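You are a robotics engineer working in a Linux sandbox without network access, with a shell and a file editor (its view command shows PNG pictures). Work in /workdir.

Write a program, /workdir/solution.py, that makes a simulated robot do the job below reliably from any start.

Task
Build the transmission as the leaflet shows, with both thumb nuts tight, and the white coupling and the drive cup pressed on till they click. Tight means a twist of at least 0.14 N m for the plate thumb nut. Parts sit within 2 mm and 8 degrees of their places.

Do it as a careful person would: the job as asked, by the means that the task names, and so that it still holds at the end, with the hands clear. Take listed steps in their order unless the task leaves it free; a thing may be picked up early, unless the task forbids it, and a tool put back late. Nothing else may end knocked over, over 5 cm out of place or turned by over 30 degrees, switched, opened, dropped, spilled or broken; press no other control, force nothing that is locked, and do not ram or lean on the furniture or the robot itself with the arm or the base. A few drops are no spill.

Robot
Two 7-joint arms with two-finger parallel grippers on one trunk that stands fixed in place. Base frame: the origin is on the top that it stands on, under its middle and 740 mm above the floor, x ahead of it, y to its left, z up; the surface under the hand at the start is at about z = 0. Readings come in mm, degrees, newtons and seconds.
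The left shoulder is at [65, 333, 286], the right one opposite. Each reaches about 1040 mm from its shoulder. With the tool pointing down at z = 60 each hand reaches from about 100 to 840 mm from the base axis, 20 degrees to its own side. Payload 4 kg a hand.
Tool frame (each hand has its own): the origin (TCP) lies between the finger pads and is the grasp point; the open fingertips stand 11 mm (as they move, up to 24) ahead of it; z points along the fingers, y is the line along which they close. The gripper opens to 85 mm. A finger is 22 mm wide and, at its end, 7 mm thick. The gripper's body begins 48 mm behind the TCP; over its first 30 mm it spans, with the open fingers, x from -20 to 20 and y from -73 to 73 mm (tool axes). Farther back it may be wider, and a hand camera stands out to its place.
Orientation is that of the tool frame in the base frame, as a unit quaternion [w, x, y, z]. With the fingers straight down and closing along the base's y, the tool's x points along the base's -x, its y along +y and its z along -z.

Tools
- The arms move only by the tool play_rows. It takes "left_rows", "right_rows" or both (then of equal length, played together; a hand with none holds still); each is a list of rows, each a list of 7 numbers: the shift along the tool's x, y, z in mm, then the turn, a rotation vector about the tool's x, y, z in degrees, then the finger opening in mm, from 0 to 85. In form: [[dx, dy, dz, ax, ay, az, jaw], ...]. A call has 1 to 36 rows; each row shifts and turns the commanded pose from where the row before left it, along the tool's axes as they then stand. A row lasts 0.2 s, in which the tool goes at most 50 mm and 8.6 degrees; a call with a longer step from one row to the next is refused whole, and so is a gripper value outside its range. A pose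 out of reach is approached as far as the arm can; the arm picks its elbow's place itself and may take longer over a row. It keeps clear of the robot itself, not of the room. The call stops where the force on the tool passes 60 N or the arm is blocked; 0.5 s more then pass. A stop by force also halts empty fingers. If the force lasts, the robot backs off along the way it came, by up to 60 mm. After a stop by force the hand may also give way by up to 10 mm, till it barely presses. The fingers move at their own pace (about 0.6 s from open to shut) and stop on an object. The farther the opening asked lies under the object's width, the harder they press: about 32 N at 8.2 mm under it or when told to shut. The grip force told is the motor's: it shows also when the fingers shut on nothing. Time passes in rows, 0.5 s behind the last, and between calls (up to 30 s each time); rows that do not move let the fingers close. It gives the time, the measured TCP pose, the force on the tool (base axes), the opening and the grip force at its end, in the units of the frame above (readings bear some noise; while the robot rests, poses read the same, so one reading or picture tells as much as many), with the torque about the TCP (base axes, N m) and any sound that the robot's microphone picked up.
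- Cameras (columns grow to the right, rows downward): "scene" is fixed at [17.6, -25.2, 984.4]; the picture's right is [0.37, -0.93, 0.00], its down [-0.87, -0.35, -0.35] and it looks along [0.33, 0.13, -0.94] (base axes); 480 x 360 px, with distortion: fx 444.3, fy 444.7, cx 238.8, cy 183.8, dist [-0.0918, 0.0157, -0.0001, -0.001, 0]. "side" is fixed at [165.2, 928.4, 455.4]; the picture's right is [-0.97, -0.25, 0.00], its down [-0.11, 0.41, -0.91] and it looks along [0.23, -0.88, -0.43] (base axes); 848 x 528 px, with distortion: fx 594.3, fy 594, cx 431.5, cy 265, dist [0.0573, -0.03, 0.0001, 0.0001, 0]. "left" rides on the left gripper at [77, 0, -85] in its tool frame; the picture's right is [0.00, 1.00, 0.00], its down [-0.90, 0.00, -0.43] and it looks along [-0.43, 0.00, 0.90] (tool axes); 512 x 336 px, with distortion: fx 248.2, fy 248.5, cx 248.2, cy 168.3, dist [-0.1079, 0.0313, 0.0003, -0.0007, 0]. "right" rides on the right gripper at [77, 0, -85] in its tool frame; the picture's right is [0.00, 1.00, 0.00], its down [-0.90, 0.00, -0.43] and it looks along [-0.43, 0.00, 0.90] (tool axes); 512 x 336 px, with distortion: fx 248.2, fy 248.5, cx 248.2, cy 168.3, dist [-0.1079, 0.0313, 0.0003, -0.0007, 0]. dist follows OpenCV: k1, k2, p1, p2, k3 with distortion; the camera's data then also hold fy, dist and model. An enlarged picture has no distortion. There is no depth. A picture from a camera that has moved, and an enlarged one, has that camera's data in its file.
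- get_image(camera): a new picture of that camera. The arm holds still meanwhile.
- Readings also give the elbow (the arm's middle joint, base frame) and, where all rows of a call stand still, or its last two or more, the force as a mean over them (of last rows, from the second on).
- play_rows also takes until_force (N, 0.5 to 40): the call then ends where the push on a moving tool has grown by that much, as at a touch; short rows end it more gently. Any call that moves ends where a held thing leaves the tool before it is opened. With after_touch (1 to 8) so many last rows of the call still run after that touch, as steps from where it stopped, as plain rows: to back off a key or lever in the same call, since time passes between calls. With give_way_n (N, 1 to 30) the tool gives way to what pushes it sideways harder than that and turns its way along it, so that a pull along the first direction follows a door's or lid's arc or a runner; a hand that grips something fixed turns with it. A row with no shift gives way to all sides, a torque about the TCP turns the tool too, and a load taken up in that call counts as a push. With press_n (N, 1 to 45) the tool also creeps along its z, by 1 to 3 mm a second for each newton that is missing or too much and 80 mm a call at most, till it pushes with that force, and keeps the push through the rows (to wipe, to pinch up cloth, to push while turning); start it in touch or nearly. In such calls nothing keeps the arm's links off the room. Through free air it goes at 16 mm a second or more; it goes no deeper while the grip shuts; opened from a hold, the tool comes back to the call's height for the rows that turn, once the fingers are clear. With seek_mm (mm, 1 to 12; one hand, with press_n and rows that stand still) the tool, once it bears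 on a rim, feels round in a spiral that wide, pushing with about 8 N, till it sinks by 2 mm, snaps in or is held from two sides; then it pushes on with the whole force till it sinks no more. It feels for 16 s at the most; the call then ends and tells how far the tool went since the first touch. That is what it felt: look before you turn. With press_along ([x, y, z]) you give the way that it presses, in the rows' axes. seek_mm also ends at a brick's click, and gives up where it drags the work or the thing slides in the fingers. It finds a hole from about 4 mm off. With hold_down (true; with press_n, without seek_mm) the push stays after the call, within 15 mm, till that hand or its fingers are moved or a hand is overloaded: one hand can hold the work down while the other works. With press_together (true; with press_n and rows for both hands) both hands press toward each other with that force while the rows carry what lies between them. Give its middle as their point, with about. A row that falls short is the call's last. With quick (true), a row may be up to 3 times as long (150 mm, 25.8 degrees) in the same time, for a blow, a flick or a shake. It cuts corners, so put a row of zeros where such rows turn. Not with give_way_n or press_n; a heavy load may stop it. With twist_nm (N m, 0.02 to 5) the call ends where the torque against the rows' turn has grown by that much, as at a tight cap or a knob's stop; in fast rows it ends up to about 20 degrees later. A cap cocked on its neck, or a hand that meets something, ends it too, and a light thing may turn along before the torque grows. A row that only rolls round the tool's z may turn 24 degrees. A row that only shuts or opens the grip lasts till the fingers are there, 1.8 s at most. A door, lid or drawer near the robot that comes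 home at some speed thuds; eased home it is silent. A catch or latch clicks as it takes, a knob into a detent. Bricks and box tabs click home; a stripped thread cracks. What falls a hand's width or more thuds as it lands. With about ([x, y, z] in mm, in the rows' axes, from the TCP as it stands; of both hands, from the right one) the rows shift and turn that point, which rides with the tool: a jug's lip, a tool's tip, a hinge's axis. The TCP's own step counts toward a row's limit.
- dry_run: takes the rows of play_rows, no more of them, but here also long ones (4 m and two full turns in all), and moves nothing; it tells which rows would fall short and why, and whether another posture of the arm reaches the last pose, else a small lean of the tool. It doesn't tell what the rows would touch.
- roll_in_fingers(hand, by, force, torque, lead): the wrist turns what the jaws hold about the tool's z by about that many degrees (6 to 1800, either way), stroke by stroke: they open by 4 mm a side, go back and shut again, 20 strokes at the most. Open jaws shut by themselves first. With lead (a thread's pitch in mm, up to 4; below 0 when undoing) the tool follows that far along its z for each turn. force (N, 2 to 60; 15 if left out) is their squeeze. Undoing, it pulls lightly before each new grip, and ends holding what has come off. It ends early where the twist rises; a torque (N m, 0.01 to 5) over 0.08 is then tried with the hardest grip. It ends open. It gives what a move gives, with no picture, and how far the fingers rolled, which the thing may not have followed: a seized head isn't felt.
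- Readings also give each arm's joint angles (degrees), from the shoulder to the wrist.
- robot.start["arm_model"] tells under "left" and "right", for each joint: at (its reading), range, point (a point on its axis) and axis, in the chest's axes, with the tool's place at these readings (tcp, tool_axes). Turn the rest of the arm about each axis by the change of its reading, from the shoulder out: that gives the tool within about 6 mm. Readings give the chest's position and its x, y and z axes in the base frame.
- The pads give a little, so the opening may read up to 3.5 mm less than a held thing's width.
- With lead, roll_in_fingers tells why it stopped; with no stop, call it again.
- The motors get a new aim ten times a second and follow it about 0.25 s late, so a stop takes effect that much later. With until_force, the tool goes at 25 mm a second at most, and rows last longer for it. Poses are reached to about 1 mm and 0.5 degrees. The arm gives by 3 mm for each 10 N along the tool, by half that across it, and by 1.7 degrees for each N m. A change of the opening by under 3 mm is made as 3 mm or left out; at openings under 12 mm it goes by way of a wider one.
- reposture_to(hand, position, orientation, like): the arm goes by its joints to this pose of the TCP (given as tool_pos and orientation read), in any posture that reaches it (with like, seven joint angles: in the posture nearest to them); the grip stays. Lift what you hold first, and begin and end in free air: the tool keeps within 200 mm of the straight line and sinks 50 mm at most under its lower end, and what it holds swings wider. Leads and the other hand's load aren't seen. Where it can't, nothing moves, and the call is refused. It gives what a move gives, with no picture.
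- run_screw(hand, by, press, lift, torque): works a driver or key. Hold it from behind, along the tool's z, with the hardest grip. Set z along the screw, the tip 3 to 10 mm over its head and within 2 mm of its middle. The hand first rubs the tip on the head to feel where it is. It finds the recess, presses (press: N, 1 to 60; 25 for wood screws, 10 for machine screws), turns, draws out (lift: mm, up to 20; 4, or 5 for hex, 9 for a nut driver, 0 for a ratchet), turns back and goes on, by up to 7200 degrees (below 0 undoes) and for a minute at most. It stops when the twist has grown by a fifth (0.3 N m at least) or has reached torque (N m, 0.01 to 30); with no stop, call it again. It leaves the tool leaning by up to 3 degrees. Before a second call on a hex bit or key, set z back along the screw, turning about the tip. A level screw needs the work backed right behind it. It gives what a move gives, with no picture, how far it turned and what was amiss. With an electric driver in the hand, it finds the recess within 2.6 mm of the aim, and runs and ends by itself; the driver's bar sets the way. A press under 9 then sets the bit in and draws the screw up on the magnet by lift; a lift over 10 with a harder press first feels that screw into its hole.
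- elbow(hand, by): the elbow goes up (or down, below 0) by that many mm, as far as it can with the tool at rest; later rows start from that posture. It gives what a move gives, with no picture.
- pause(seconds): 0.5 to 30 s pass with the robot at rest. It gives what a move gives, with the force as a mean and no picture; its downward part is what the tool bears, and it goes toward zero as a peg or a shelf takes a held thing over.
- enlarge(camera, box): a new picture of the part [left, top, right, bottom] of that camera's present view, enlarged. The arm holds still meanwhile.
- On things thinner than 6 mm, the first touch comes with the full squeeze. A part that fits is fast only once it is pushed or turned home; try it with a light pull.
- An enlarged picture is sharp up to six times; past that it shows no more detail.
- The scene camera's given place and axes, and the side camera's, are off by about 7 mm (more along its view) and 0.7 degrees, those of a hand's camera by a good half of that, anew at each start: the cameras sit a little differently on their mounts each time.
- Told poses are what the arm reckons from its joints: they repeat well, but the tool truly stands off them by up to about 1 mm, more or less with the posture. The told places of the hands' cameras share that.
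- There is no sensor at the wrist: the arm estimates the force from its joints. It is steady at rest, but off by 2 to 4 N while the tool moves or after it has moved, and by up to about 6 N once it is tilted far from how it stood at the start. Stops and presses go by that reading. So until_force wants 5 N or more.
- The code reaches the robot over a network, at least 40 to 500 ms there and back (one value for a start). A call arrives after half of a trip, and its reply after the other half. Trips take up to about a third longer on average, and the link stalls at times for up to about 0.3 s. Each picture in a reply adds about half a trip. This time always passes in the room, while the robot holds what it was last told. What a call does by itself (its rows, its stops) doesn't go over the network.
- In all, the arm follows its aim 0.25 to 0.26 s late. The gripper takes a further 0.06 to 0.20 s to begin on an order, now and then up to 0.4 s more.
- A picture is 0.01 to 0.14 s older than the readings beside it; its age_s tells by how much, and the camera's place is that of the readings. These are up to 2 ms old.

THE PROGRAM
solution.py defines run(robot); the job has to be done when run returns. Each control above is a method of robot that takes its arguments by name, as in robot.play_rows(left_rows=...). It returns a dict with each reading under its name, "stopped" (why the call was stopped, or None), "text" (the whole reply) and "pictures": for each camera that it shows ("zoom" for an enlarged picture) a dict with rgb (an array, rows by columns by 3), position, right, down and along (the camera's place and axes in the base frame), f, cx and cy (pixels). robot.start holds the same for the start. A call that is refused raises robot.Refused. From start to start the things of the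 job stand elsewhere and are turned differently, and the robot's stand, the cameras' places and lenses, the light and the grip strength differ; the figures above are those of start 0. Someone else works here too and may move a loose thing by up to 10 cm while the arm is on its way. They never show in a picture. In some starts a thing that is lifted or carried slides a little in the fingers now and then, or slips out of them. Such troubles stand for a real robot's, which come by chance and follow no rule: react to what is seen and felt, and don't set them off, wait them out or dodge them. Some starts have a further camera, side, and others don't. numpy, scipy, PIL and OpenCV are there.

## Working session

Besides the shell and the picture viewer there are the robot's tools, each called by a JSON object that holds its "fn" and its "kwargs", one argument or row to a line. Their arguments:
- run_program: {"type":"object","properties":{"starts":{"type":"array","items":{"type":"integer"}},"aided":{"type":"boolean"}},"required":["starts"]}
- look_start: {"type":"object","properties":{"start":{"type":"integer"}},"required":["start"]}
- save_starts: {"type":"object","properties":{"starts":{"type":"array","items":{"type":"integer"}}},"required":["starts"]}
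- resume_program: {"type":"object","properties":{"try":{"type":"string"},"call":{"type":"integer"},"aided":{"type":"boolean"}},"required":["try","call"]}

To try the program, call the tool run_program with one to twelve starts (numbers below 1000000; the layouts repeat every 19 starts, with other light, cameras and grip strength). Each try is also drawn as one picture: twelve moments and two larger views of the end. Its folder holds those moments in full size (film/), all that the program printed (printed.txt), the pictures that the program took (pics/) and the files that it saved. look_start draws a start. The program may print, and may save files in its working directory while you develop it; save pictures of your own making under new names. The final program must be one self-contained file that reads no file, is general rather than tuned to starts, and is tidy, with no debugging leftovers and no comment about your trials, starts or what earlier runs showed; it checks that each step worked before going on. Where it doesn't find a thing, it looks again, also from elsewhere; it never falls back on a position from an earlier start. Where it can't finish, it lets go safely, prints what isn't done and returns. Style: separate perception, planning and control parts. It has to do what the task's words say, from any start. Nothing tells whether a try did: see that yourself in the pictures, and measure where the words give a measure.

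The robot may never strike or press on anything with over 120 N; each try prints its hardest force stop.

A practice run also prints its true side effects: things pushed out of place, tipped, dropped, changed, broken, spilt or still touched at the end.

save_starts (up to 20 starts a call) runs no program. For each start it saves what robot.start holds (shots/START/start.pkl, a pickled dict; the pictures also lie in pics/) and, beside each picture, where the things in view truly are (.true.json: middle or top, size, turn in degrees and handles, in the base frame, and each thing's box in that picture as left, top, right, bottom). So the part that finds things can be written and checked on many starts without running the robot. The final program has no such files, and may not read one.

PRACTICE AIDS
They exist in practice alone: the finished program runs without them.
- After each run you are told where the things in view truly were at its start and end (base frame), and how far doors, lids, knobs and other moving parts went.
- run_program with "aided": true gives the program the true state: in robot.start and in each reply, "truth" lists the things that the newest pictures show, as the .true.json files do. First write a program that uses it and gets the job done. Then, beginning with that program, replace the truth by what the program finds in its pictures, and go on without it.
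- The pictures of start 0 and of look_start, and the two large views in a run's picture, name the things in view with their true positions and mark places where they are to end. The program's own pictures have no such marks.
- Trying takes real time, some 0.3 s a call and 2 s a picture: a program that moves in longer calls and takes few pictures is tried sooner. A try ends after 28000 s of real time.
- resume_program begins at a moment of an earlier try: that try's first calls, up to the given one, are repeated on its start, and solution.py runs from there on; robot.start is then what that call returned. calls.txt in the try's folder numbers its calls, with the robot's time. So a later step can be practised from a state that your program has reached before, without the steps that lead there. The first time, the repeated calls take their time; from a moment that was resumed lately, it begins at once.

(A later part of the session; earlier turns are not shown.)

```bash
cd /workdir; cat src/c_see.py
```

```text
# ======================================================================================
# Perception: fitting the kit's shapes to the edges in pictures
# ======================================================================================

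EDGE_LEVEL = 0.012  # the slope of root brightness, per pixel, that counts as half an edge
DIRECTIONS = 12


def slopes(rgb, blur):
    root = cv2.GaussianBlur(np.sqrt(rgb.astype(np.float32) / 255), (0, 0), blur)
    return cv2.Sobel(root, -1, 1, 0, scale=1 / 8), cv2.Sobel(root, -1, 0, 1, scale=1 / 8)


def edge_strength(gx, gy, nx, ny):
    """How much more the colour changes along the normal (nx, ny) than across it."""
    along, across = gx * nx + gy * ny, gy * nx - gx * ny
    return np.maximum(np.sqrt((along ** 2).sum(-1)) - np.sqrt((across ** 2).sum(-1)), 0)


def sample(image, pixels, method=cv2.INTER_LINEAR):
    """The image's values at a table of pixel places."""
    pixels = pixels.astype(np.float32)
    return cv2.remap(image, pixels[..., 0], pixels[..., 1], method)


def tints(rgb):
    """The logarithms of red and of blue over green."""
    soft = cv2.GaussianBlur(rgb, (0, 0), 0.8).astype(np.float32) + 4
    return np.log(soft[..., ::2] / soft[..., 1:2])


def wood_tint(views):
    """The tint of the table, as the commonest warm one in pictures of it."""
    found = np.concatenate([tints(view.rgb)[::4, ::4].reshape(-1, 2) for view in views])
    warm = found[(found[:, 0] - found[:, 1] > 0.15) & (found[:, 0] < 0.5)]
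    tint = np.percentile(warm[:, 0], 55), np.percentile(warm[:, 1], 40)
    return np.median(warm[np.linalg.norm(warm - tint, axis=1) < 0.11], 0)


def colour_classes(rgb, wood):
    """Sorts the pixels by their tint against the table's, which takes the camera's colour cast out."""
    red, blue = np.moveaxis(tints(rgb) - wood, -1, 0)
    light = rgb[..., 1]
    classes = np.full(light.shape, Colour.OTHER, np.uint8)
    classes[(abs(red + 0.1) < 0.13) & (abs(blue - 0.25) < 0.2)] = Colour.GREY
    classes[(abs(red) < 0.25) & (blue < -0.1)] = Colour.BRASS
    classes[(abs(red) < 0.09) & (blue > -0.18) & (blue < 0.12)] = Colour.WOOD
    classes[(red < -0.1) & (blue > 0.5)] = Colour.BLUE
    classes[np.hypot(red + 0.39, blue - 0.34) < 0.14] = Colour.MAT
    bare = light[(classes == Colour.WOOD) | (classes == Colour.MAT)]
    usual, bright = np.percentile(bare, (50, 85)) if len(bare) > 500 else (150, 180)
    classes[light < 0.36 * usual] = Colour.BLACK
    classes[light > min(1.25 * bright, 249)] = Colour.GLARE
    classes[(red > 0.3) & (blue > 0)] = Colour.RED
    return classes


def camera_pose(picture):
    axes = np.stack([picture["right"], picture["down"], picture["along"]], 1)
    return frame(Rotation.from_matrix(axes).as_matrix(), picture["position"])


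class Camera:
    """A hand camera: its lens, its mounting on the tool and the tint that the table has in it."""

    def __init__(self, picture, reading):
        self.lens, self.pairs = picture, []
        self.correction, self.wood = np.eye(4), None
        self.learn(picture, reading)

    def learn(self, picture, reading):
        """The camera's place is told more exactly than the tool's. From all pairs of the two so far,
        this tells the mounting from the bias of the tool's readings."""
        self.pairs.append((reading, camera_pose(picture)))
        tools, cameras = np.array(self.pairs).swapaxes(0, 1)
        rows = np.vstack([*(np.hstack([tool[:3, :3], np.eye(3)]) for tool in tools), np.diag([0.3, 0.3, 3], 3)[:3]])
        offsets = np.r_[(cameras - tools)[:, :3, 3].ravel(), 0, 0, 0]
        place, self.bias = np.linalg.lstsq(rows, offsets, rcond=None)[0].reshape(2, 3)
        self.mount = frame(Rotation.from_matrix((inverse(tools) @ cameras)[:, :3, :3]).mean().as_matrix(), place)

    @property
    def size(self):
        return np.array(self.lens["rgb"].shape[1::-1], float)

    def pixels(self, points, tool):
        local = apply(inverse(tool @ self.mount @ self.correction), points)
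        flat = local[:, :2] / np.maximum(local[:, 2:], 30)
        square = np.minimum((flat ** 2).sum(1, keepdims=True), 2)
        k1, k2 = self.lens.get("dist", (0, 0))[:2]
        return flat * (1 + k1 * square + k2 * square ** 2) * self.lens["f"] + (self.lens["cx"], self.lens["cy"])

    def would_show(self, points, tool, hiders):
        """The share of the points that a picture from a tool pose would show."""
        pixels, eye = self.pixels(points, tool), (tool @ self.mount @ self.correction)[:3, 3]
        shown = ((pixels > 8) & (pixels < self.size - 8)).all(1)
        for solid in hiders:
            shown &= ~solid.hides(points, eye)
        return shown.mean()

    def box_around(self, points, tool):
        """The part of the picture that holds the points, as far as the camera's field does."""
        pixels, whole = self.pixels(points, tool), self.size
        low, high = np.clip(pixels.min(0), 0, whole), np.clip(pixels.max(0), 0, whole)
        size = whole * np.clip(((high - low + 6) / whole).max(), 1 / 6, 1)
        corner = np.clip((low + high - size) / 2, 0, whole - size)
        return [*corner, *(corner + size)]


class View:
    """An enlarged picture with its pinhole camera and the solids of the hand that stand in it."""

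    def __init__(self, picture, camera, blockers=()):
        self.rgb, self.focal = picture["rgb"], picture["f"]
        self.centre = np.array([picture["cx"], picture["cy"]])
        self.told, self.camera, self.blockers = camera_pose(picture), camera, blockers
        self.tables = {}

    @cached_property
    def slopes(self):
        return slopes(self.rgb, 0.8)

    @cached_property
    def colours(self):
        return colour_classes(self.rgb, self.camera.wood)

    @property
    def pose(self):
        return self.told @ self.camera.correction

    @property
    def tool(self):
        return self.told @ inverse(self.camera.mount)

    @property
    def eye(self):
        return self.pose[:3, 3]

    def project(self, points):
        local = apply(inverse(self.pose), points)
        return self.centre + self.focal * local[..., :2] / np.maximum(local[..., 2:], 1)

    def on_level(self, pixels, z):
        """Where the rays through pixels meet the level z."""
        flat = (np.asarray(pixels, float) - self.centre) / self.focal
        rays = np.concatenate([flat, np.ones_like(flat[..., :1])], -1) @ self.pose[:3, :3].T
        return self.eye + rays * (z - self.eye[2]) / rays[..., 2:]

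    def grain(self, point):
        """The size of a pixel at a point."""
        return max(apply(inverse(self.pose), point)[2], 1) / self.focal

    def shows(self, points, hiders=()):
        pixels, eye = self.project(points), self.eye
        shown = ((pixels > 3) & (pixels < np.array(self.rgb.shape[1::-1]) - 4)).all(-1)
        rays = unit(points - eye)
        for solid in (*self.blockers, *hiders):
            way = solid.middle - eye
            near = shown & (way @ way - (rays @ way) ** 2 < (solid.shape.size + 2) ** 2)
            if near.any():
                shown[near] = ~solid.hides(points[near], eye)
        return shown

    def outline(self, shape, pose, hiders=()):
        """The shape's visible edge samples: points, tangents and normals in the picture."""
        samples = shape.outline(apply(inverse(pose), self.eye))
        points, tangents = apply(pose, samples[:, :3]), samples[:, 3:] @ pose[:3, :3].T
        shown = self.shows(points, hiders)
        points, tangents = points[shown], tangents[shown]
        normals = unit(self.project(points + 0.1 * tangents) - self.project(points))[:, ::-1] * (1, -1)
        return points, tangents, normals

    def match(self, shape, pose, hiders, reach):
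        """For each edge sample: its point, the way across the edge, how far along that way
        the best edge in the picture lies, and how clear that edge is."""
        points, tangents, normals = self.outline(shape, pose, hiders)
        across = unit(np.cross(points - self.eye, tangents))
        if not len(points):
            return points, across, np.zeros(0), np.zeros(0)
        grain = self.grain(points.mean(0))
        reach = max(reach, 1.5 * grain)
        steps = span(reach, 0.6 * grain)
        pixels = self.project(points[:, None] + across[:, None] * steps[:, None])
        profile = edge_strength(*(sample(slope, pixels) for slope in self.slopes), *normals.T[:, :, None, None])
        before, here, after = profile[:, :-2], profile[:, 1:-1], profile[:, 2:]
        clear = np.where((here >= before) & (here > after), here ** 2 / (here ** 2 + EDGE_LEVEL ** 2), 0)
        best = np.arange(len(points)), (clear * here ** 0.25 * np.exp(-1.5 * (steps[1:-1] / reach) ** 2)).argmax(1)
        bend = np.minimum(before[best] - 2 * here[best] + after[best], -1e-9)
        offset = steps[1:-1][best[1]] + 0.3 * grain * np.clip((before[best] - after[best]) / bend, -1, 1)
        return points, across, offset, clear[best]

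    def silhouette(self, shape, pose):
        """The pixels that a round part covers."""
        covered = np.zeros(self.rgb.shape[:2], np.uint8)
        for _, _, radius, z0, z1 in shape.cylinders:
            rims = apply(pose, np.vstack([circle(radius, z0), circle(radius, z1)])[:, :3])
            cv2.fillConvexPoly(covered, cv2.convexHull(np.round(self.project(rims)).astype(np.int32)), 1)
        return covered

    def edge_table(self, scale):
        """For each edge direction, a reduced map that is near 1 close to such an edge."""
        if scale not in self.tables:
            small = cv2.resize(self.rgb, None, fx=1 / scale, fy=1 / scale, interpolation=cv2.INTER_AREA)
            gx, gy = slopes(small, 0.7)
            maps = []
            for angle in np.arange(DIRECTIONS) * np.pi / DIRECTIONS:
                strength = edge_strength(gx, gy, math.cos(angle), math.sin(angle)) ** 2
                clear = strength / (strength + (1.5 * EDGE_LEVEL) ** 2)
                maps.append(np.pad((clear + cv2.dilate(clear, np.ones((3, 3)))) / 2, 1))
            self.tables[scale] = np.array(maps, np.float32)
        return self.tables[scale]

    def support(self, shape, pose, shifts, grain, hiders=(), most=150):
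        """For each shift of the pose, the mean edge evidence along the outline; and its samples' count."""
        points, _, normals = self.outline(shape, pose, hiders)
        count = len(points)
        if not count:
            return np.zeros(len(shifts)), 0
        chosen = np.linspace(0, count - 1, min(count, most)).astype(int)
        points, normals = points[chosen], normals[chosen]
        scale = max(1, round(grain / self.grain(points.mean(0))))
        table = self.edge_table(scale)
        _, rows, columns = table.shape
        local = apply(inverse(self.pose), points).T.astype(np.float32)
        moved = (shifts @ self.pose[:3, :3]).T.astype(np.float32)[:, :, None]
        zoom = np.float32(self.focal / scale) / (local[2] + moved[2])
        cx, cy = np.float32((self.centre + 0.5) / scale + 1)
        column = np.clip((local[0] + moved[0]) * zoom + cx, 0, columns - 1).astype(np.int32)
        row = np.clip((local[1] + moved[1]) * zoom + cy, 0, rows - 1).astype(np.int32)
        layer = np.round(np.arctan2(normals[:, 1], normals[:, 0]) * DIRECTIONS / np.pi).astype(np.int32) % DIRECTIONS
        return table.ravel()[(layer * rows + row) * columns + column].mean(1), count


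def search(shape, poses, shifts, views, grain, hiders=()):
    """Of all the poses, each moved by all the shifts, the one that the edges support best.
    There may be one table of shifts for all poses or one for each."""
    best, best_score = poses[0], -1
    for pose, shifts in zip(poses, np.broadcast_to(shifts, (len(poses), *np.shape(shifts)[-2:]))):
        found = [view.support(shape, pose, shifts, grain, hiders) for view in views]
        scores = sum(evidence * count for evidence, count in found) / (sum(count for _, count in found) + 20)
        if scores.max() > best_score:
            best, best_score = shift(*shifts[scores.argmax()]) @ pose, scores.max()
    return best


def levers(points, across, pivot):
    """How a small twist of the pivot's frame moves edge points across their edges."""
    local, way = apply(inverse(pivot), points), across @ pivot[:3, :3]
    return np.hstack([way, np.radians(np.cross(local, way))])


def robust_step(rows, offsets, weights, now, spread, reach):
    """The least-squares step that moves samples onto their edges, held to zero by the spread."""
    step, prior = np.zeros(len(now)), 1 / np.asarray(spread, float) ** 2
    for width in (reach, reach / 2, reach / 3, reach / 3):
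        trust = 4 * weights / (1 + ((rows @ step - offsets) / width) ** 2)
        step = np.linalg.solve(rows.T @ (rows * trust[:, None]) + np.diag(prior),
                               rows.T @ (offsets * trust) - prior * now)
    return step


def fit(shape, pose, views, spread, hiders=(), reaches=(1.5, 1.0, 0.7, 0.5, 0.4), expected=None, axes=np.eye(4)):
    """Refines a pose. The spread tells how far, along and about the axes, it may differ from the expected."""
    expected = pose if expected is None else expected
    anchor = frame(axes[:3, :3], apply(expected, shape.middle))
    for reach in reaches:
        found = map(np.concatenate, zip(*(view.match(shape, pose, hiders, reach) for view in views)))
        points, across, offsets, weights = found
        pivot = pose @ inverse(expected) @ anchor
        now = untwist(inverse(anchor) @ pivot)
        step = robust_step(levers(points, across, pivot), offsets, weights, now, spread, reach)
        pose = pivot @ twist(step) @ inverse(pivot) @ pose
    return pose


def agreement(shape, pose, views, hiders=(), tolerance=0.35):
    """The share of a shape's visible outline that lies on edges in the pictures."""
    total, count = 0.0, 0
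    for view in views:
        width = max(tolerance, view.grain(apply(pose, shape.middle)))
        _, _, offsets, weights = view.match(shape, pose, hiders, 1.5 * width)
        total += (weights * np.exp(-0.5 * (offsets / width) ** 2)).sum()
        count += len(weights)
    return total / (count + 15)


def calibrate(camera, views, base, hiders):
    """Corrects a hand camera's mounting from several views of the base. Returns the base's pose."""
    shape, shifts, seen = BASE.shape, grid(span(21, 1.5), span(21, 1.5), span(8, 4)), []
    camera.correction = np.eye(4)
    for view in views:
        rough = search(shape, [base @ turn("z", a) for a in (-2, 0, 2)], shifts, [view], 1.2, hiders)
        seen.append(fit(shape, rough, [view], (20, 20, 20, 0.3, 0.3, 5), hiders, (4, 3, 2, 1.5, 1, 0.7)))
    rows = np.vstack([np.hstack([np.eye(3)[:, :2], -view.told[:3, :3]]) for view in views])
    places = np.concatenate([pose[:3, 3] for pose in seen])
    trust = np.ones(len(places))
    for _ in range(5):
        solution = np.linalg.lstsq(rows * trust[:, None], places * trust, rcond=None)[0]
        trust = 1 / np.hypot(1, rows @ solution - places)
    spin = np.median([heading(inverse(base) @ pose) for pose in seen])
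    level = shift(*solution[:2]) @ turn("z", heading(base) + spin)
    state = np.r_[np.zeros(6), solution[2:], np.zeros(3)]
    spread = (20, 20, 0.05, 0.01, 0.01, 5, 10, 10, 10, 0.5, 0.5, 0.5)
    for reach in (3, 2.5, 2, 1.5, 1, 0.7, 0.6, 0.5):
        base, camera.correction, found = level @ twist(state[:6]), twist(state[6:]), []
        for view in views:
            points, across, offsets, weights = view.match(shape, base, hiders, reach)
            rows = np.hstack([levers(points, across, base), -levers(points, across, view.pose)])
            found.append((rows, offsets, weights))
        state = state + robust_step(*map(np.concatenate, zip(*found)), state, spread, reach)
    camera.correction = twist(state[6:])
    return level @ twist(state[:6])
```

```bash
cd /workdir; cat src/d_scene.py
```

```text
# ======================================================================================
# Perception: what lies on the table
# ======================================================================================

CELL = 2.0
CLUTTER_TOP = 19.0
SURE, LIKELY = 0.45, 0.2  # scores of a part that needs no second guess, and of one that counts at all


def misfit(part, seat):
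    """How far a part is beside a seat and over it, and how much it leans."""
    off = apply(inverse(seat), part.middle) - part.shape.middle
    tilt = lean(inverse(seat) @ part.pose)
    return math.hypot(*off[:2]), off[2], min(tilt, 180 - tilt) if part.kind.reversible else tilt


@dataclass(eq=False)
class Scene:
    """What is known of the table and the things on it."""
    right: float = -430.0  # the table's edges, beyond which there may be walls
    left: float = 430.0
    far: float = 600.0
    leaflet: Solid = None
    mats: list = field(default_factory=list)
    leads: list = field(default_factory=list)
    clutter: list = field(default_factory=list)
    base: np.ndarray = None
    loose: list = field(default_factory=list)
    slots: list = field(default_factory=leaflet_steps)
    doubt: np.ndarray = None                      # a place round which things may have changed
    mistaken: list = field(default_factory=list)  # guesses of parts that a close look did not bear out
    failed: list = field(default_factory=list)    # tool poses at which something went wrong

    def floor(self, points):
        """The height of the table or mat under points."""
        level = np.zeros(points.shape[:-1])
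        for mat in self.mats:
            level[mat.distance(points * (1, 1, 0) + (0, 0, 1)) <= 0] = MAT_TOP
        return level

    def relief(self, points):
        """The height of the table, mat or assembly under points."""
        tops = [part.shape.relief(apply(inverse(part.pose), points)) + part.pose[2, 3] for part in self.assembly()]
        return np.max([self.floor(points), *tops], 0)

    def assembly(self, without=None):
        if self.base is None:
            return []
        return [part_at(BASE, self.base)] + [s.part(self.base) for s in self.slots if s.filled and s is not without]

    def covered(self):
        return any(slot.filled and slot.kind is PLATE for slot in self.slots)

    def on_assembly(self, part):
        return self.base is not None and self.relief(part.middle[None])[0] > MAT_TOP

    def fixtures(self):
        return [*COLUMNS.values(), *MAST] + [self.leaflet] * (self.leaflet is not None)

    def needed(self, kind):
        return sum(slot.kind is kind and not slot.filled for slot in self.slots)

    def missing(self, kind):
        return max(0, self.needed(kind) - sum(part.kind is kind for part in self.loose))

    def claim(self):
        """Gives the loose parts that seem to have landed in an empty slot of their kind to that slot."""
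        for slot, part in itertools.product(self.slots, self.loose):
            if part.kind is slot.kind and not slot.filled and part in self.loose:
                if (np.abs(misfit(part, slot.pose(self.base))) < (3, 4.5, 15)).all():
                    slot.filled = True
                    self.loose.remove(part)

    def at_hand(self, kind):
        """The loose parts of a kind; one that lies on the assembly has to go first."""
        parts = [part for part in self.loose if part.kind is kind]
        return [part for part in parts if self.on_assembly(part)] or parts


class Overhead:
    """A map of one level over the table, with each colour's share of the views that show a cell."""

    def __init__(self, views, hiders, level=MAT_TOP):
        fields = [view.on_level(grid(*((0, size) for size in view.rgb.shape[1::-1])), level) for view in views]
        low, high = np.vstack(fields).min(0) // CELL * CELL, np.vstack(fields).max(0)
        xs, ys = np.arange(max(low[0], -40), min(high[0], 760), CELL), np.arange(max(low[1], -800), min(high[1], 800), CELL)
        self.cells = grid(xs, ys, [level]).reshape(len(xs), len(ys), 3)
        votes = np.zeros((len(Colour), len(xs), len(ys)), np.float32)
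        for view, corners in zip(views, fields):
            i, j = np.nonzero(np.outer((xs > corners[:, 0].min()) & (xs < corners[:, 0].max()),
                                       (ys > corners[:, 1].min()) & (ys < corners[:, 1].max())))
            shown = view.shows(self.cells[i, j], hiders)
            i, j = i[shown], j[shown]
            columns, rows = np.round(view.project(self.cells[i, j])).astype(int).T
            votes[view.colours[rows, columns], i, j] += 1 / view.grain(corners.mean(0)) ** 2
        self.seen = votes.sum(0) > 0
        self.shares = votes / np.maximum(votes.sum(0), 1e-6)
        self.bare = self.shares[Colour.WOOD] + self.shares[Colour.MAT] > 0.55

    def blobs(self, mask, thinnest, smallest):
        """The cells of each patch in a mask, the largest first."""
        size = round(thinnest / CELL)
        labels, _ = ndimage.label(ndimage.binary_opening(mask, np.ones((size, size))))
        found = [self.cells[where][labels[where] == number]
                 for number, where in enumerate(ndimage.find_objects(labels), 1)]
        return sorted((cells for cells in found if len(cells) * CELL ** 2 >= smallest), key=len, reverse=True)

    def on_table(self, scene):
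        x, y = self.cells[..., 0], self.cells[..., 1]
        return self.seen & (y > scene.right + 8) & (y < scene.left - 8) & (x < scene.far - 8)


def rectangle(cells):
    """The pose (x along the long side), length and width of the smallest rectangle round cells."""
    (x, y), (length, width), angle = cv2.minAreaRect(cells[:, :2].astype(np.float32))
    if width > length:
        length, width, angle = width, length, angle + 90
    return shift(x, y) @ turn("z", angle), length + CELL, width + CELL


def slab(cells, rim, top):
    pose, length, width = rectangle(cells)
    return box((-length / 2 - rim, -width / 2 - rim, -10), (length / 2 + rim, width / 2 + rim, top), pose)


def on_mats(scene, chart):
    """The cells that lie within a mat's wooden rim."""
    inside = scene.floor(chart.cells) > 0
    return ndimage.binary_erosion(inside, iterations=4) & chart.seen


def read_room(scene, views):
    """Finds the table's edges, the mats, the leads and the leaflet."""
    chart = Overhead(views, [*COLUMNS.values(), *MAST])

    def extent(axis, share):
        bare = chart.bare.sum(1 - axis) / np.maximum(chart.seen.sum(1 - axis), 50)
        places = np.moveaxis(chart.cells, axis, 0)[ndimage.median_filter(bare, 9) > share, 0, axis]
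        return places.min(), places.max()

    (scene.right, scene.left), scene.far = extent(1, 0.45), extent(0, 0.25)[1]
    teal = ndimage.binary_closing(chart.shares[Colour.MAT] >= 0.5, np.ones((5, 5)))
    scene.mats = [slab(cells, 2.5, MAT_TOP) for cells in chart.blobs(teal, 6, 5000)]
    bright = chart.shares[[Colour.BLUE, Colour.BRASS, Colour.OTHER]].sum(0) > 0.4
    scene.leads = [slab(cells, 6, CLUTTER_TOP) for cells in chart.blobs(bright & on_mats(scene, chart), 2, 400)
                   if rectangle(cells)[1] > 130]
    for cells in chart.blobs(chart.on_table(scene) & ~chart.bare, 10, 24000)[:1]:
        rows = np.unique(cells[:, 1])
        front = np.array([cells[cells[:, 1] == y, 0].min() for y in rows])
        slope = np.median((front[40:] - front[:-40]) / (rows[40:] - rows[:-40]))
        offset = np.median(front - slope * rows)
        edge = rows[abs(front - slope * rows - offset) < 10]
        middle = (edge[0] + edge[-1]) / 2
        foot = shift(offset + slope * middle - 2, middle) @ turn("z", -math.degrees(math.atan(slope)))
        scene.leaflet = leaflet_stand(foot, (edge[-1] - edge[0]) * math.hypot(1, slope) + 8)


def views_of(point, views, hiders=(), most=3):
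    """The views that show a place best: those with the finest grain that hold its surroundings too."""
    around = point + grid((-14, 0, 14), (-14, 0, 14), (0, 15))
    shares = [view.shows(around, hiders).mean() for view in views]
    ranked = sorted((view.grain(point) / share ** 3, k) for k, (view, share) in enumerate(zip(views, shares))
                    if share > 0.4)
    chosen = []
    for _, k in ranked:
        if all(np.linalg.norm(views[k].eye - other.eye) > 10 for other in chosen):
            chosen.append(views[k])
    return chosen[:most]


def colour_share(colours, points, views, hiders=()):
    """The share of the visible points that have one of the colours."""
    seen = [sample(view.colours, view.project(points)[None], cv2.INTER_NEAREST)[0][view.shows(points, hiders)]
            for view in views]
    return np.isin(np.concatenate(seen), colours).sum() / max(sum(map(len, seen)), 1)


def red_patches(chart):
    return chart.blobs(ndimage.binary_closing(chart.shares[Colour.RED] >= 0.4, np.ones((5, 5))), 10, 3000)


def find_plate(kind, views, scene, hiders):
    """The base or the loose upper plate: the red patch that its outline fits best."""
    best = None
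    for cells in red_patches(Overhead(views, hiders)):
        rough, _, _ = rectangle(cells)
        ends = apply(rough, [(-60, 0, 20), (0, 0, 20), (60, 0, 20)])
        chosen = list(dict.fromkeys(view for end in ends for view in views_of(end, views, hiders, 2)))
        levels = [0] if kind is BASE else [PLATE_REST, scene.floor(ends).max()]
        for level, flip in itertools.product(levels, (0, 180)):
            poses = [shift(z=level) @ rough @ turn("z", flip + a) for a in span(4, 2)]
            pose = search(kind.shape, poses, grid(span(24, 2), span(24, 2), [0]), chosen, 2, hiders)
            pose = fit(kind.shape, pose, chosen, (5, 5, 0.3, 0.1, 0.1, 3), hiders, (4, 3, 2, 1.5, 1))
            score = agreement(kind.shape, pose, chosen, hiders, 2 if kind is BASE else 1)
            margin = apply(pose, grid(span(80, 8), (-35, 35), [16 if kind is BASE else 0]))
            on_block = colour_share((Colour.WOOD, Colour.MAT), margin, chosen) < 0.5
            if score > (best.score if best else LIKELY) and on_block == (kind is BASE):
                best = part_at(kind, pose, score)
    return best


def colour_match(kind, pose, views, on_assembly):
    """How well a part's silhouette holds its colours and stands out from its surroundings."""
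    fitting, own, apart = [], [], []
    for view in views:
        covered = view.silhouette(kind.shape, pose)
        size = 2 * max(1, round(1.2 / view.grain(pose[:3, 3]))) + 1
        grown = cv2.dilate(covered, np.ones((size, size)))
        inside = view.colours[covered > 0]
        outside = view.colours[cv2.dilate(grown, np.ones((size, size))) > grown]
        if len(inside) > 50 and len(outside):
            fitting.append(np.isin(inside, (*kind.colours, Colour.GLARE)).mean())
            own.append((inside == kind.colours[0]).mean() + 0.4 * (inside == Colour.GLARE).mean())
            apart.append(max(np.isin(outside, (Colour.WOOD, Colour.MAT, Colour.RED)).mean(), 0.7 * on_assembly))
    if not own:
        return 0.0
    proof = min(max(own) / 0.25, 1)
    return np.mean(fitting) * (0.6 + 0.4 * proof) * (0.3 + 0.7 * np.mean(apart))


def rated(kind, pose, views, scene, hiders):
    """A guess with its score: by edges, by colours and by how usual such a pose is."""
    part = part_at(kind, pose)
    usual = 1 if lean(pose) < 10 else 0.85 if lean(pose) < 150 else 0.75
    if kind is BEARING and pose[2, 3] < PEG_SHOULDER - 3.5:
        usual *= 0.85
    usual *= 0.7 ** sum(guess.kind is kind and guess.distance(part.middle) < 2 for guess in scene.mistaken)
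    colours = colour_match(kind, pose, views, scene.on_assembly(part))
    part.score = usual * colours * agreement(kind.shape, pose, views, hiders)
    return part


def best_of(parts):
    return max(parts, key=lambda part: part.score)


def seek_upright(kind, cells, views, scene, hiders):
    """The best upright pose of a kind with its axis through one of the cells."""
    middle, found = cells.mean(0) * (1, 1, 0), []
    levels = {*scene.floor(middle + grid(span(12, 6), span(12, 6), [0])), *[PEG_SHOULDER] * (kind is BEARING)}
    for level in levels:
        pose = search(kind.shape, [shift(*middle[:2], level)], cells * (1, 1, 0) - middle, views, 1.2, hiders)
        pose = fit(kind.shape, pose, views, (3, 3, 0.3, 0.2, 0.2, 1), hiders, (2, 1.5, 1, 0.7))
        found.append(rated(kind, pose, views, scene, hiders))
    return best_of(found)


def seek_fallen(kind, cells, views, scene, hiders, anyhow=False):
    """The best pose of a kind that rests with its middle over one of the cells: in one of its
    usual leans, or anyhow, as it may when it has dropped onto other things."""
    middle, found, reach = cells.mean(0) * (1, 1, 0), [], 110
    offsets = cells[:, :2] - middle[:2]
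    ground = scene.relief(middle + grid(span(reach, 1), span(reach, 1), [0])).reshape(2 * reach + 1, -1)
    for tilt in range(0, 91 if kind.reversible else 181, 15) if anyhow else kind.rests:
        poses, shifts = [], []
        for way in range(0, 360, 15 if tilt % 180 else 360):
            pose = turn("z", way) @ turn("y", tilt) @ shift(*-kind.shape.middle)
            rims = apply(pose, kind.shape.edges[::3, :3])
            i, j = np.clip(np.round(offsets[:, None] + rims[:, :2]).astype(int) + reach, 0, 2 * reach).T
            heights = (ground[i, j].T - rims[:, 2]).max(1)
            usual = np.median(heights)
            poses.append(shift(*middle[:2], usual) @ pose)
            shifts.append(np.vstack([np.c_[offsets, heights - usual + rise] for rise in (0, 5)[:1 + anyhow]]))
        pose = search(kind.shape, poses, shifts, views[:2 + anyhow], 1.5, () if anyhow else hiders)
        spread = (3, 3, 3, 1, 10, 10) if anyhow else (3, 3, 0.3, 1, 3, 10)
        pose = fit(kind.shape, pose, views, spread, hiders, (3, 2.5, 2, 1.5, 1.2, 1, 0.7),
                   axes=spun_like(np.eye(4), pose @ turn("y", -tilt)) if tilt % 180 else np.eye(4))
        found.append(rated(kind, pose, views, scene, hiders))
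        found[-1].score *= 0.9 ** anyhow
    return best_of(found)


def patches(scene, views, hiders):
    """The patches of cells that may be parts. Steel mirrors the table, so that only a sleeve's top shows."""
    found = []
    for level in (14, 34):
        chart = Overhead(views, hiders, level)
        leads = np.zeros(chart.seen.shape, bool)
        for lead in scene.leads:
            leads |= lead.distance(chart.cells * (1, 1, 0)) < 0
        for cells in chart.blobs(chart.on_table(scene) & ~chart.bare & ~leads, 6, 90):
            known = any(np.linalg.norm(other[:, :2] - cells[:, :2].mean(0), axis=1).min() < 5 for other in found)
            if rectangle(cells)[1] < 130 and not known:
                found.append(cells)
    around = grid((-8, 0, 8), (-8, 0, 8), [0])
    return [np.unique((cells[:, None] + around).reshape(-1, 3), axis=0) for cells in found]


def assembly_tiles(scene):
    """Patches of cells that cover the assembly and its near surroundings."""
    tile = grid(span(24, CELL), span(26, CELL), [0])
    return [apply(scene.base, tile + (x, y, 35)) for x in span(96, 48) for y in (-26, 26)]


def guess_parts(kinds, cells, views, scene, hiders, anyhow):
    """Poses of the kinds that could account for a patch of cells."""
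    kinds = [kind for kind in kinds if anyhow or colour_share((kind.colours[0], Colour.GLARE), cells, views) > 0.02]
    guesses = [seek_fallen(kind, cells, views, scene, hiders, True) if anyhow else
               seek_upright(kind, cells, views, scene, hiders) for kind in kinds]
    if not anyhow and all(part.score < SURE for part in guesses):
        guesses += [seek_fallen(kind, cells, views, scene, hiders) for kind in kinds]
    return guesses


def find_round_parts(scene, views, least, anyhow=False):
    """Adds the small parts that are missing from the scene, as far as the views show them with a least score."""
    tried = {}
    while kinds := [kind for kind in ROUND_KINDS if scene.missing(kind)]:
        hiders, guesses = scene.fixtures() + scene.assembly() + scene.loose, []
        for cells in patches(scene, views, hiders) + assembly_tiles(scene) * anyhow:
            near = [solid for solid in hiders if solid.distance(cells).min() < 60]
            chosen, key = views_of(cells.mean(0), views, [] if anyhow else near), cells.tobytes()
            if chosen and key not in tried:
                tried[key] = guess_parts(kinds, cells, chosen, scene, near, anyhow)
            guesses += tried.get(key, [])
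        added = []
        for part in sorted(guesses, key=lambda part: -part.score):
            clear = all(other.distance(part.middle) > 3 for other in scene.loose + scene.assembly()[1:])
            if scene.missing(part.kind) and clear and part.score > max(least, 0.6 * added[0].score if added else 0):
                part.unsure = anyhow or part.score < 0.3 or lean(part.pose) > 10
                scene.loose.append(part)
                added.append(part)
        if not added:
            break


def read_clutter(scene, views):
    """Whatever else stands on the mats or the table: holders and pegs."""
    chart = Overhead(views, scene.fixtures() + scene.assembly() + scene.loose + scene.leads)
    odd = chart.blobs(on_mats(scene, chart) & (chart.shares[Colour.WOOD] > 0.3), 2, 8)
    odd += chart.blobs(chart.on_table(scene) & ~chart.bare, 6, 150)
    clutter = [slab(cells, 0, CLUTTER_TOP) for cells in odd]
    for part in scene.loose:
        raised = abs(part.pose[2, 3] - PEG_SHOULDER) < 2.5 and lean(part.pose) < 10 and not scene.on_assembly(part)
        if raised and part.kind is BEARING:
            clutter.append(post(5, -10, BEARING.height - 0.5, part.pose))
        if raised and part.kind is PLATE:
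            clutter += [post(6, -10, 20, part.pose @ shift(x)) for x in STUDS]
    return clutter


def look_over(scene, views, anyhow=False):
    """Brings the scene up to date where the views show it. Parts may lie anyhow once one has dropped."""
    def unseen(solids):
        return [solid for solid in solids if len(views_of(solid.middle, views, scene.fixtures())) < 2]

    scene.loose = unseen(scene.loose)
    if scene.missing(PLATE) and (plate := find_plate(PLATE, views, scene, scene.fixtures() + scene.assembly())):
        scene.loose.append(plate)
    if anyhow:
        find_round_parts(scene, views, 0.35)
        find_round_parts(scene, views, 0.3, anyhow=True)
    find_round_parts(scene, views, LIKELY)
    scene.clutter = unseen(scene.clutter) + read_clutter(scene, views)


# ======================================================================================
# Perception: close looks
# ======================================================================================

def settled(part, views, scene, hiders):
    """A part found roughly, measured finely in close views."""
    pose = part.pose
    if part.kind is PLATE:
        pose = fit(part.shape, pose, views, (3, 3, 2, 0.5, 0.5, 3), hiders, (2.5, 2, 1.5, 1, 0.7, 0.5))
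        return part_at(PLATE, pose, agreement(part.shape, pose, views, hiders))
    tilt = 0.3 if lean(pose) < 2 else 5
    return rated(part.kind, fit(part.shape, pose, views, (2, 2, 2, tilt, tilt, tilt), hiders), views, scene, hiders)


def neighbours(part, scene):
    return [other for other in scene.fixtures() + scene.assembly() + scene.loose
            if other is not part and other.distance(part.middle) < 120]


def find_again(part, views, scene):
    """A loose part as close views show it, or None if it is no longer near its place."""
    kind, hiders = part.kind, neighbours(part, scene)
    poses = [part.pose @ turn("z", a) for a in (span(2, 1) if kind is PLATE else [0])]
    pose = search(kind.shape, poses, grid(span(8, 1), span(8, 1), span(2, 2)), views, 1, hiders)
    found = settled(part_at(kind, pose), views, scene, hiders)
    if kind is not PLATE and (found.score < SURE or lean(pose) > 2):
        cells = part.middle + grid(span(10, 1.5), span(10, 1.5), [0])
        guesses = [seek_upright(kind, cells, views, scene, hiders), seek_fallen(kind, cells, views, scene, hiders)]
        found = best_of([found] + [settled(guess, views, scene, hiders) for guess in guesses])
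        if found.score < 0.35:
            guess = seek_fallen(kind, cells, views, scene, hiders, anyhow=True)
            found = best_of([found, settled(guess, views, scene, hiders)])
    return found if found.score > LIKELY else None


def still_there(part, views, last, hiders):
    """Whether the last view shows a part about as well as the earlier ones did, if it can show it at all."""
    if len(last.outline(part.shape, part.pose, hiders)[0]) < 40:
        return True
    return agreement(part.shape, part.pose, [last], hiders) > 0.45 * agreement(part.shape, part.pose, views, hiders)


def find_base_again(views, scene, guesses, doubtful=None):
    """The base in close views of the assembly, or None if it is near none of the guesses.
    The part in a doubtful slot is not relied on."""
    base, *built = scene.assembly()
    covered = scene.covered() and not (doubtful and doubtful.kind is PLATE)
    lead, found = next(part for part in built if part.kind is PLATE) if covered else base, []
    for guess in guesses:
        move = guess @ inverse(base.pose)
        others = [Solid(part.shape, move @ part.pose) for part in (base, *built) if part is not lead]
        pose = search(lead.shape, [move @ lead.pose @ turn("z", a) for a in span(1.5, 1.5)],
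                      grid(span(7, 0.8), span(7, 0.8), span(1.5, 1.5)), views, 0.8, others)
        pose = fit(lead.shape, pose, views, (3, 3, 1.5, 0.15, 0.15, 2), others, (2, 1.5, 1, 0.7, 0.5, 0.4))
        found.append(part_at(BASE, pose @ inverse(lead.pose) @ base.pose, agreement(lead.shape, pose, views, others)))
    return best_of(found) if found and best_of(found).score > 0.35 else None


def find_moved_base(views, scene):
    """The base in views of the table, wherever it now stands; or None."""
    chart = Overhead(views, scene.fixtures(), UPPER_TOP if scene.covered() else LOWER_TOP)
    guesses = [rectangle(cells)[0] @ turn("z", flip) for cells in red_patches(chart) for flip in (0, 180)]
    guesses = [guess for guess in guesses if abs(heading(inverse(scene.base) @ guess)) < 100
               and np.linalg.norm((guess - scene.base)[:3, 3]) < 150]
    return find_base_again(views, scene, guesses)


def find_seat(slot, views, scene):
    """A slot's pose, measured on the very part that it is to go on or into."""
    parts = scene.assembly()
    host = min((part for part in parts if part.kind is slot.host),
               key=lambda part: np.linalg.norm(part.middle - slot.pose(scene.base)[:3, 3]))
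    hiders = [part for part in parts if part is not host]
    pose = fit(host.shape, host.pose, views, (0.7, 0.7, 0.3, 0.05, 0.05, 0.3), hiders, (1, 0.7, 0.5, 0.4))
    return pose @ inverse(host.pose) @ slot.pose(scene.base)


def find_in_hand(kind, expected, tool, views):
    """A held part as the hand's camera sees it. It may have slid or turned between the pads."""
    shape, pivot = kind.shape, tool @ shift(z=20)
    poses = [pivot @ turn("y", angle) @ inverse(pivot) @ expected for angle in (0, -6, 6, -12, 12, -20, 20)]
    shifts = grid(span(6, 0.5), [0], span(8, 0.5)) @ tool[:3, :3].T
    guesses = []
    for start in (expected, search(shape, poses[:1], shifts, views, 0.4), search(shape, poses, shifts, views, 0.4)):
        pose = fit(shape, start, views, (2, 0.6, 2, 0.5, 3, 0.7), (), (1.2, 1, 0.7, 0.5, 0.4, 0.3, 0.3), expected, tool)
        guesses.append(part_at(kind, pose, agreement(shape, pose, views, (), 0.2)))
    guesses[0].score *= 1.1
    return best_of(guesses)


def find_in_slot(slot, views, scene):
    """The slot's part as it sits at or near its place."""
    shape, seat = slot.kind.shape, slot.pose(scene.base)
    hiders, guesses = scene.assembly(without=slot), []
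    for start in (seat, search(shape, [seat], grid(span(3, 1), span(3, 1), np.arange(0, 10)), views, 0.6, hiders)):
        pose = fit(shape, start, views, (2, 2, 3, 4, 4, 1), hiders, (1.2, 1, 0.7, 0.5, 0.4, 0.4))
        guesses.append(part_at(slot.kind, pose, agreement(shape, pose, views, hiders)))
    return best_of(guesses)
```

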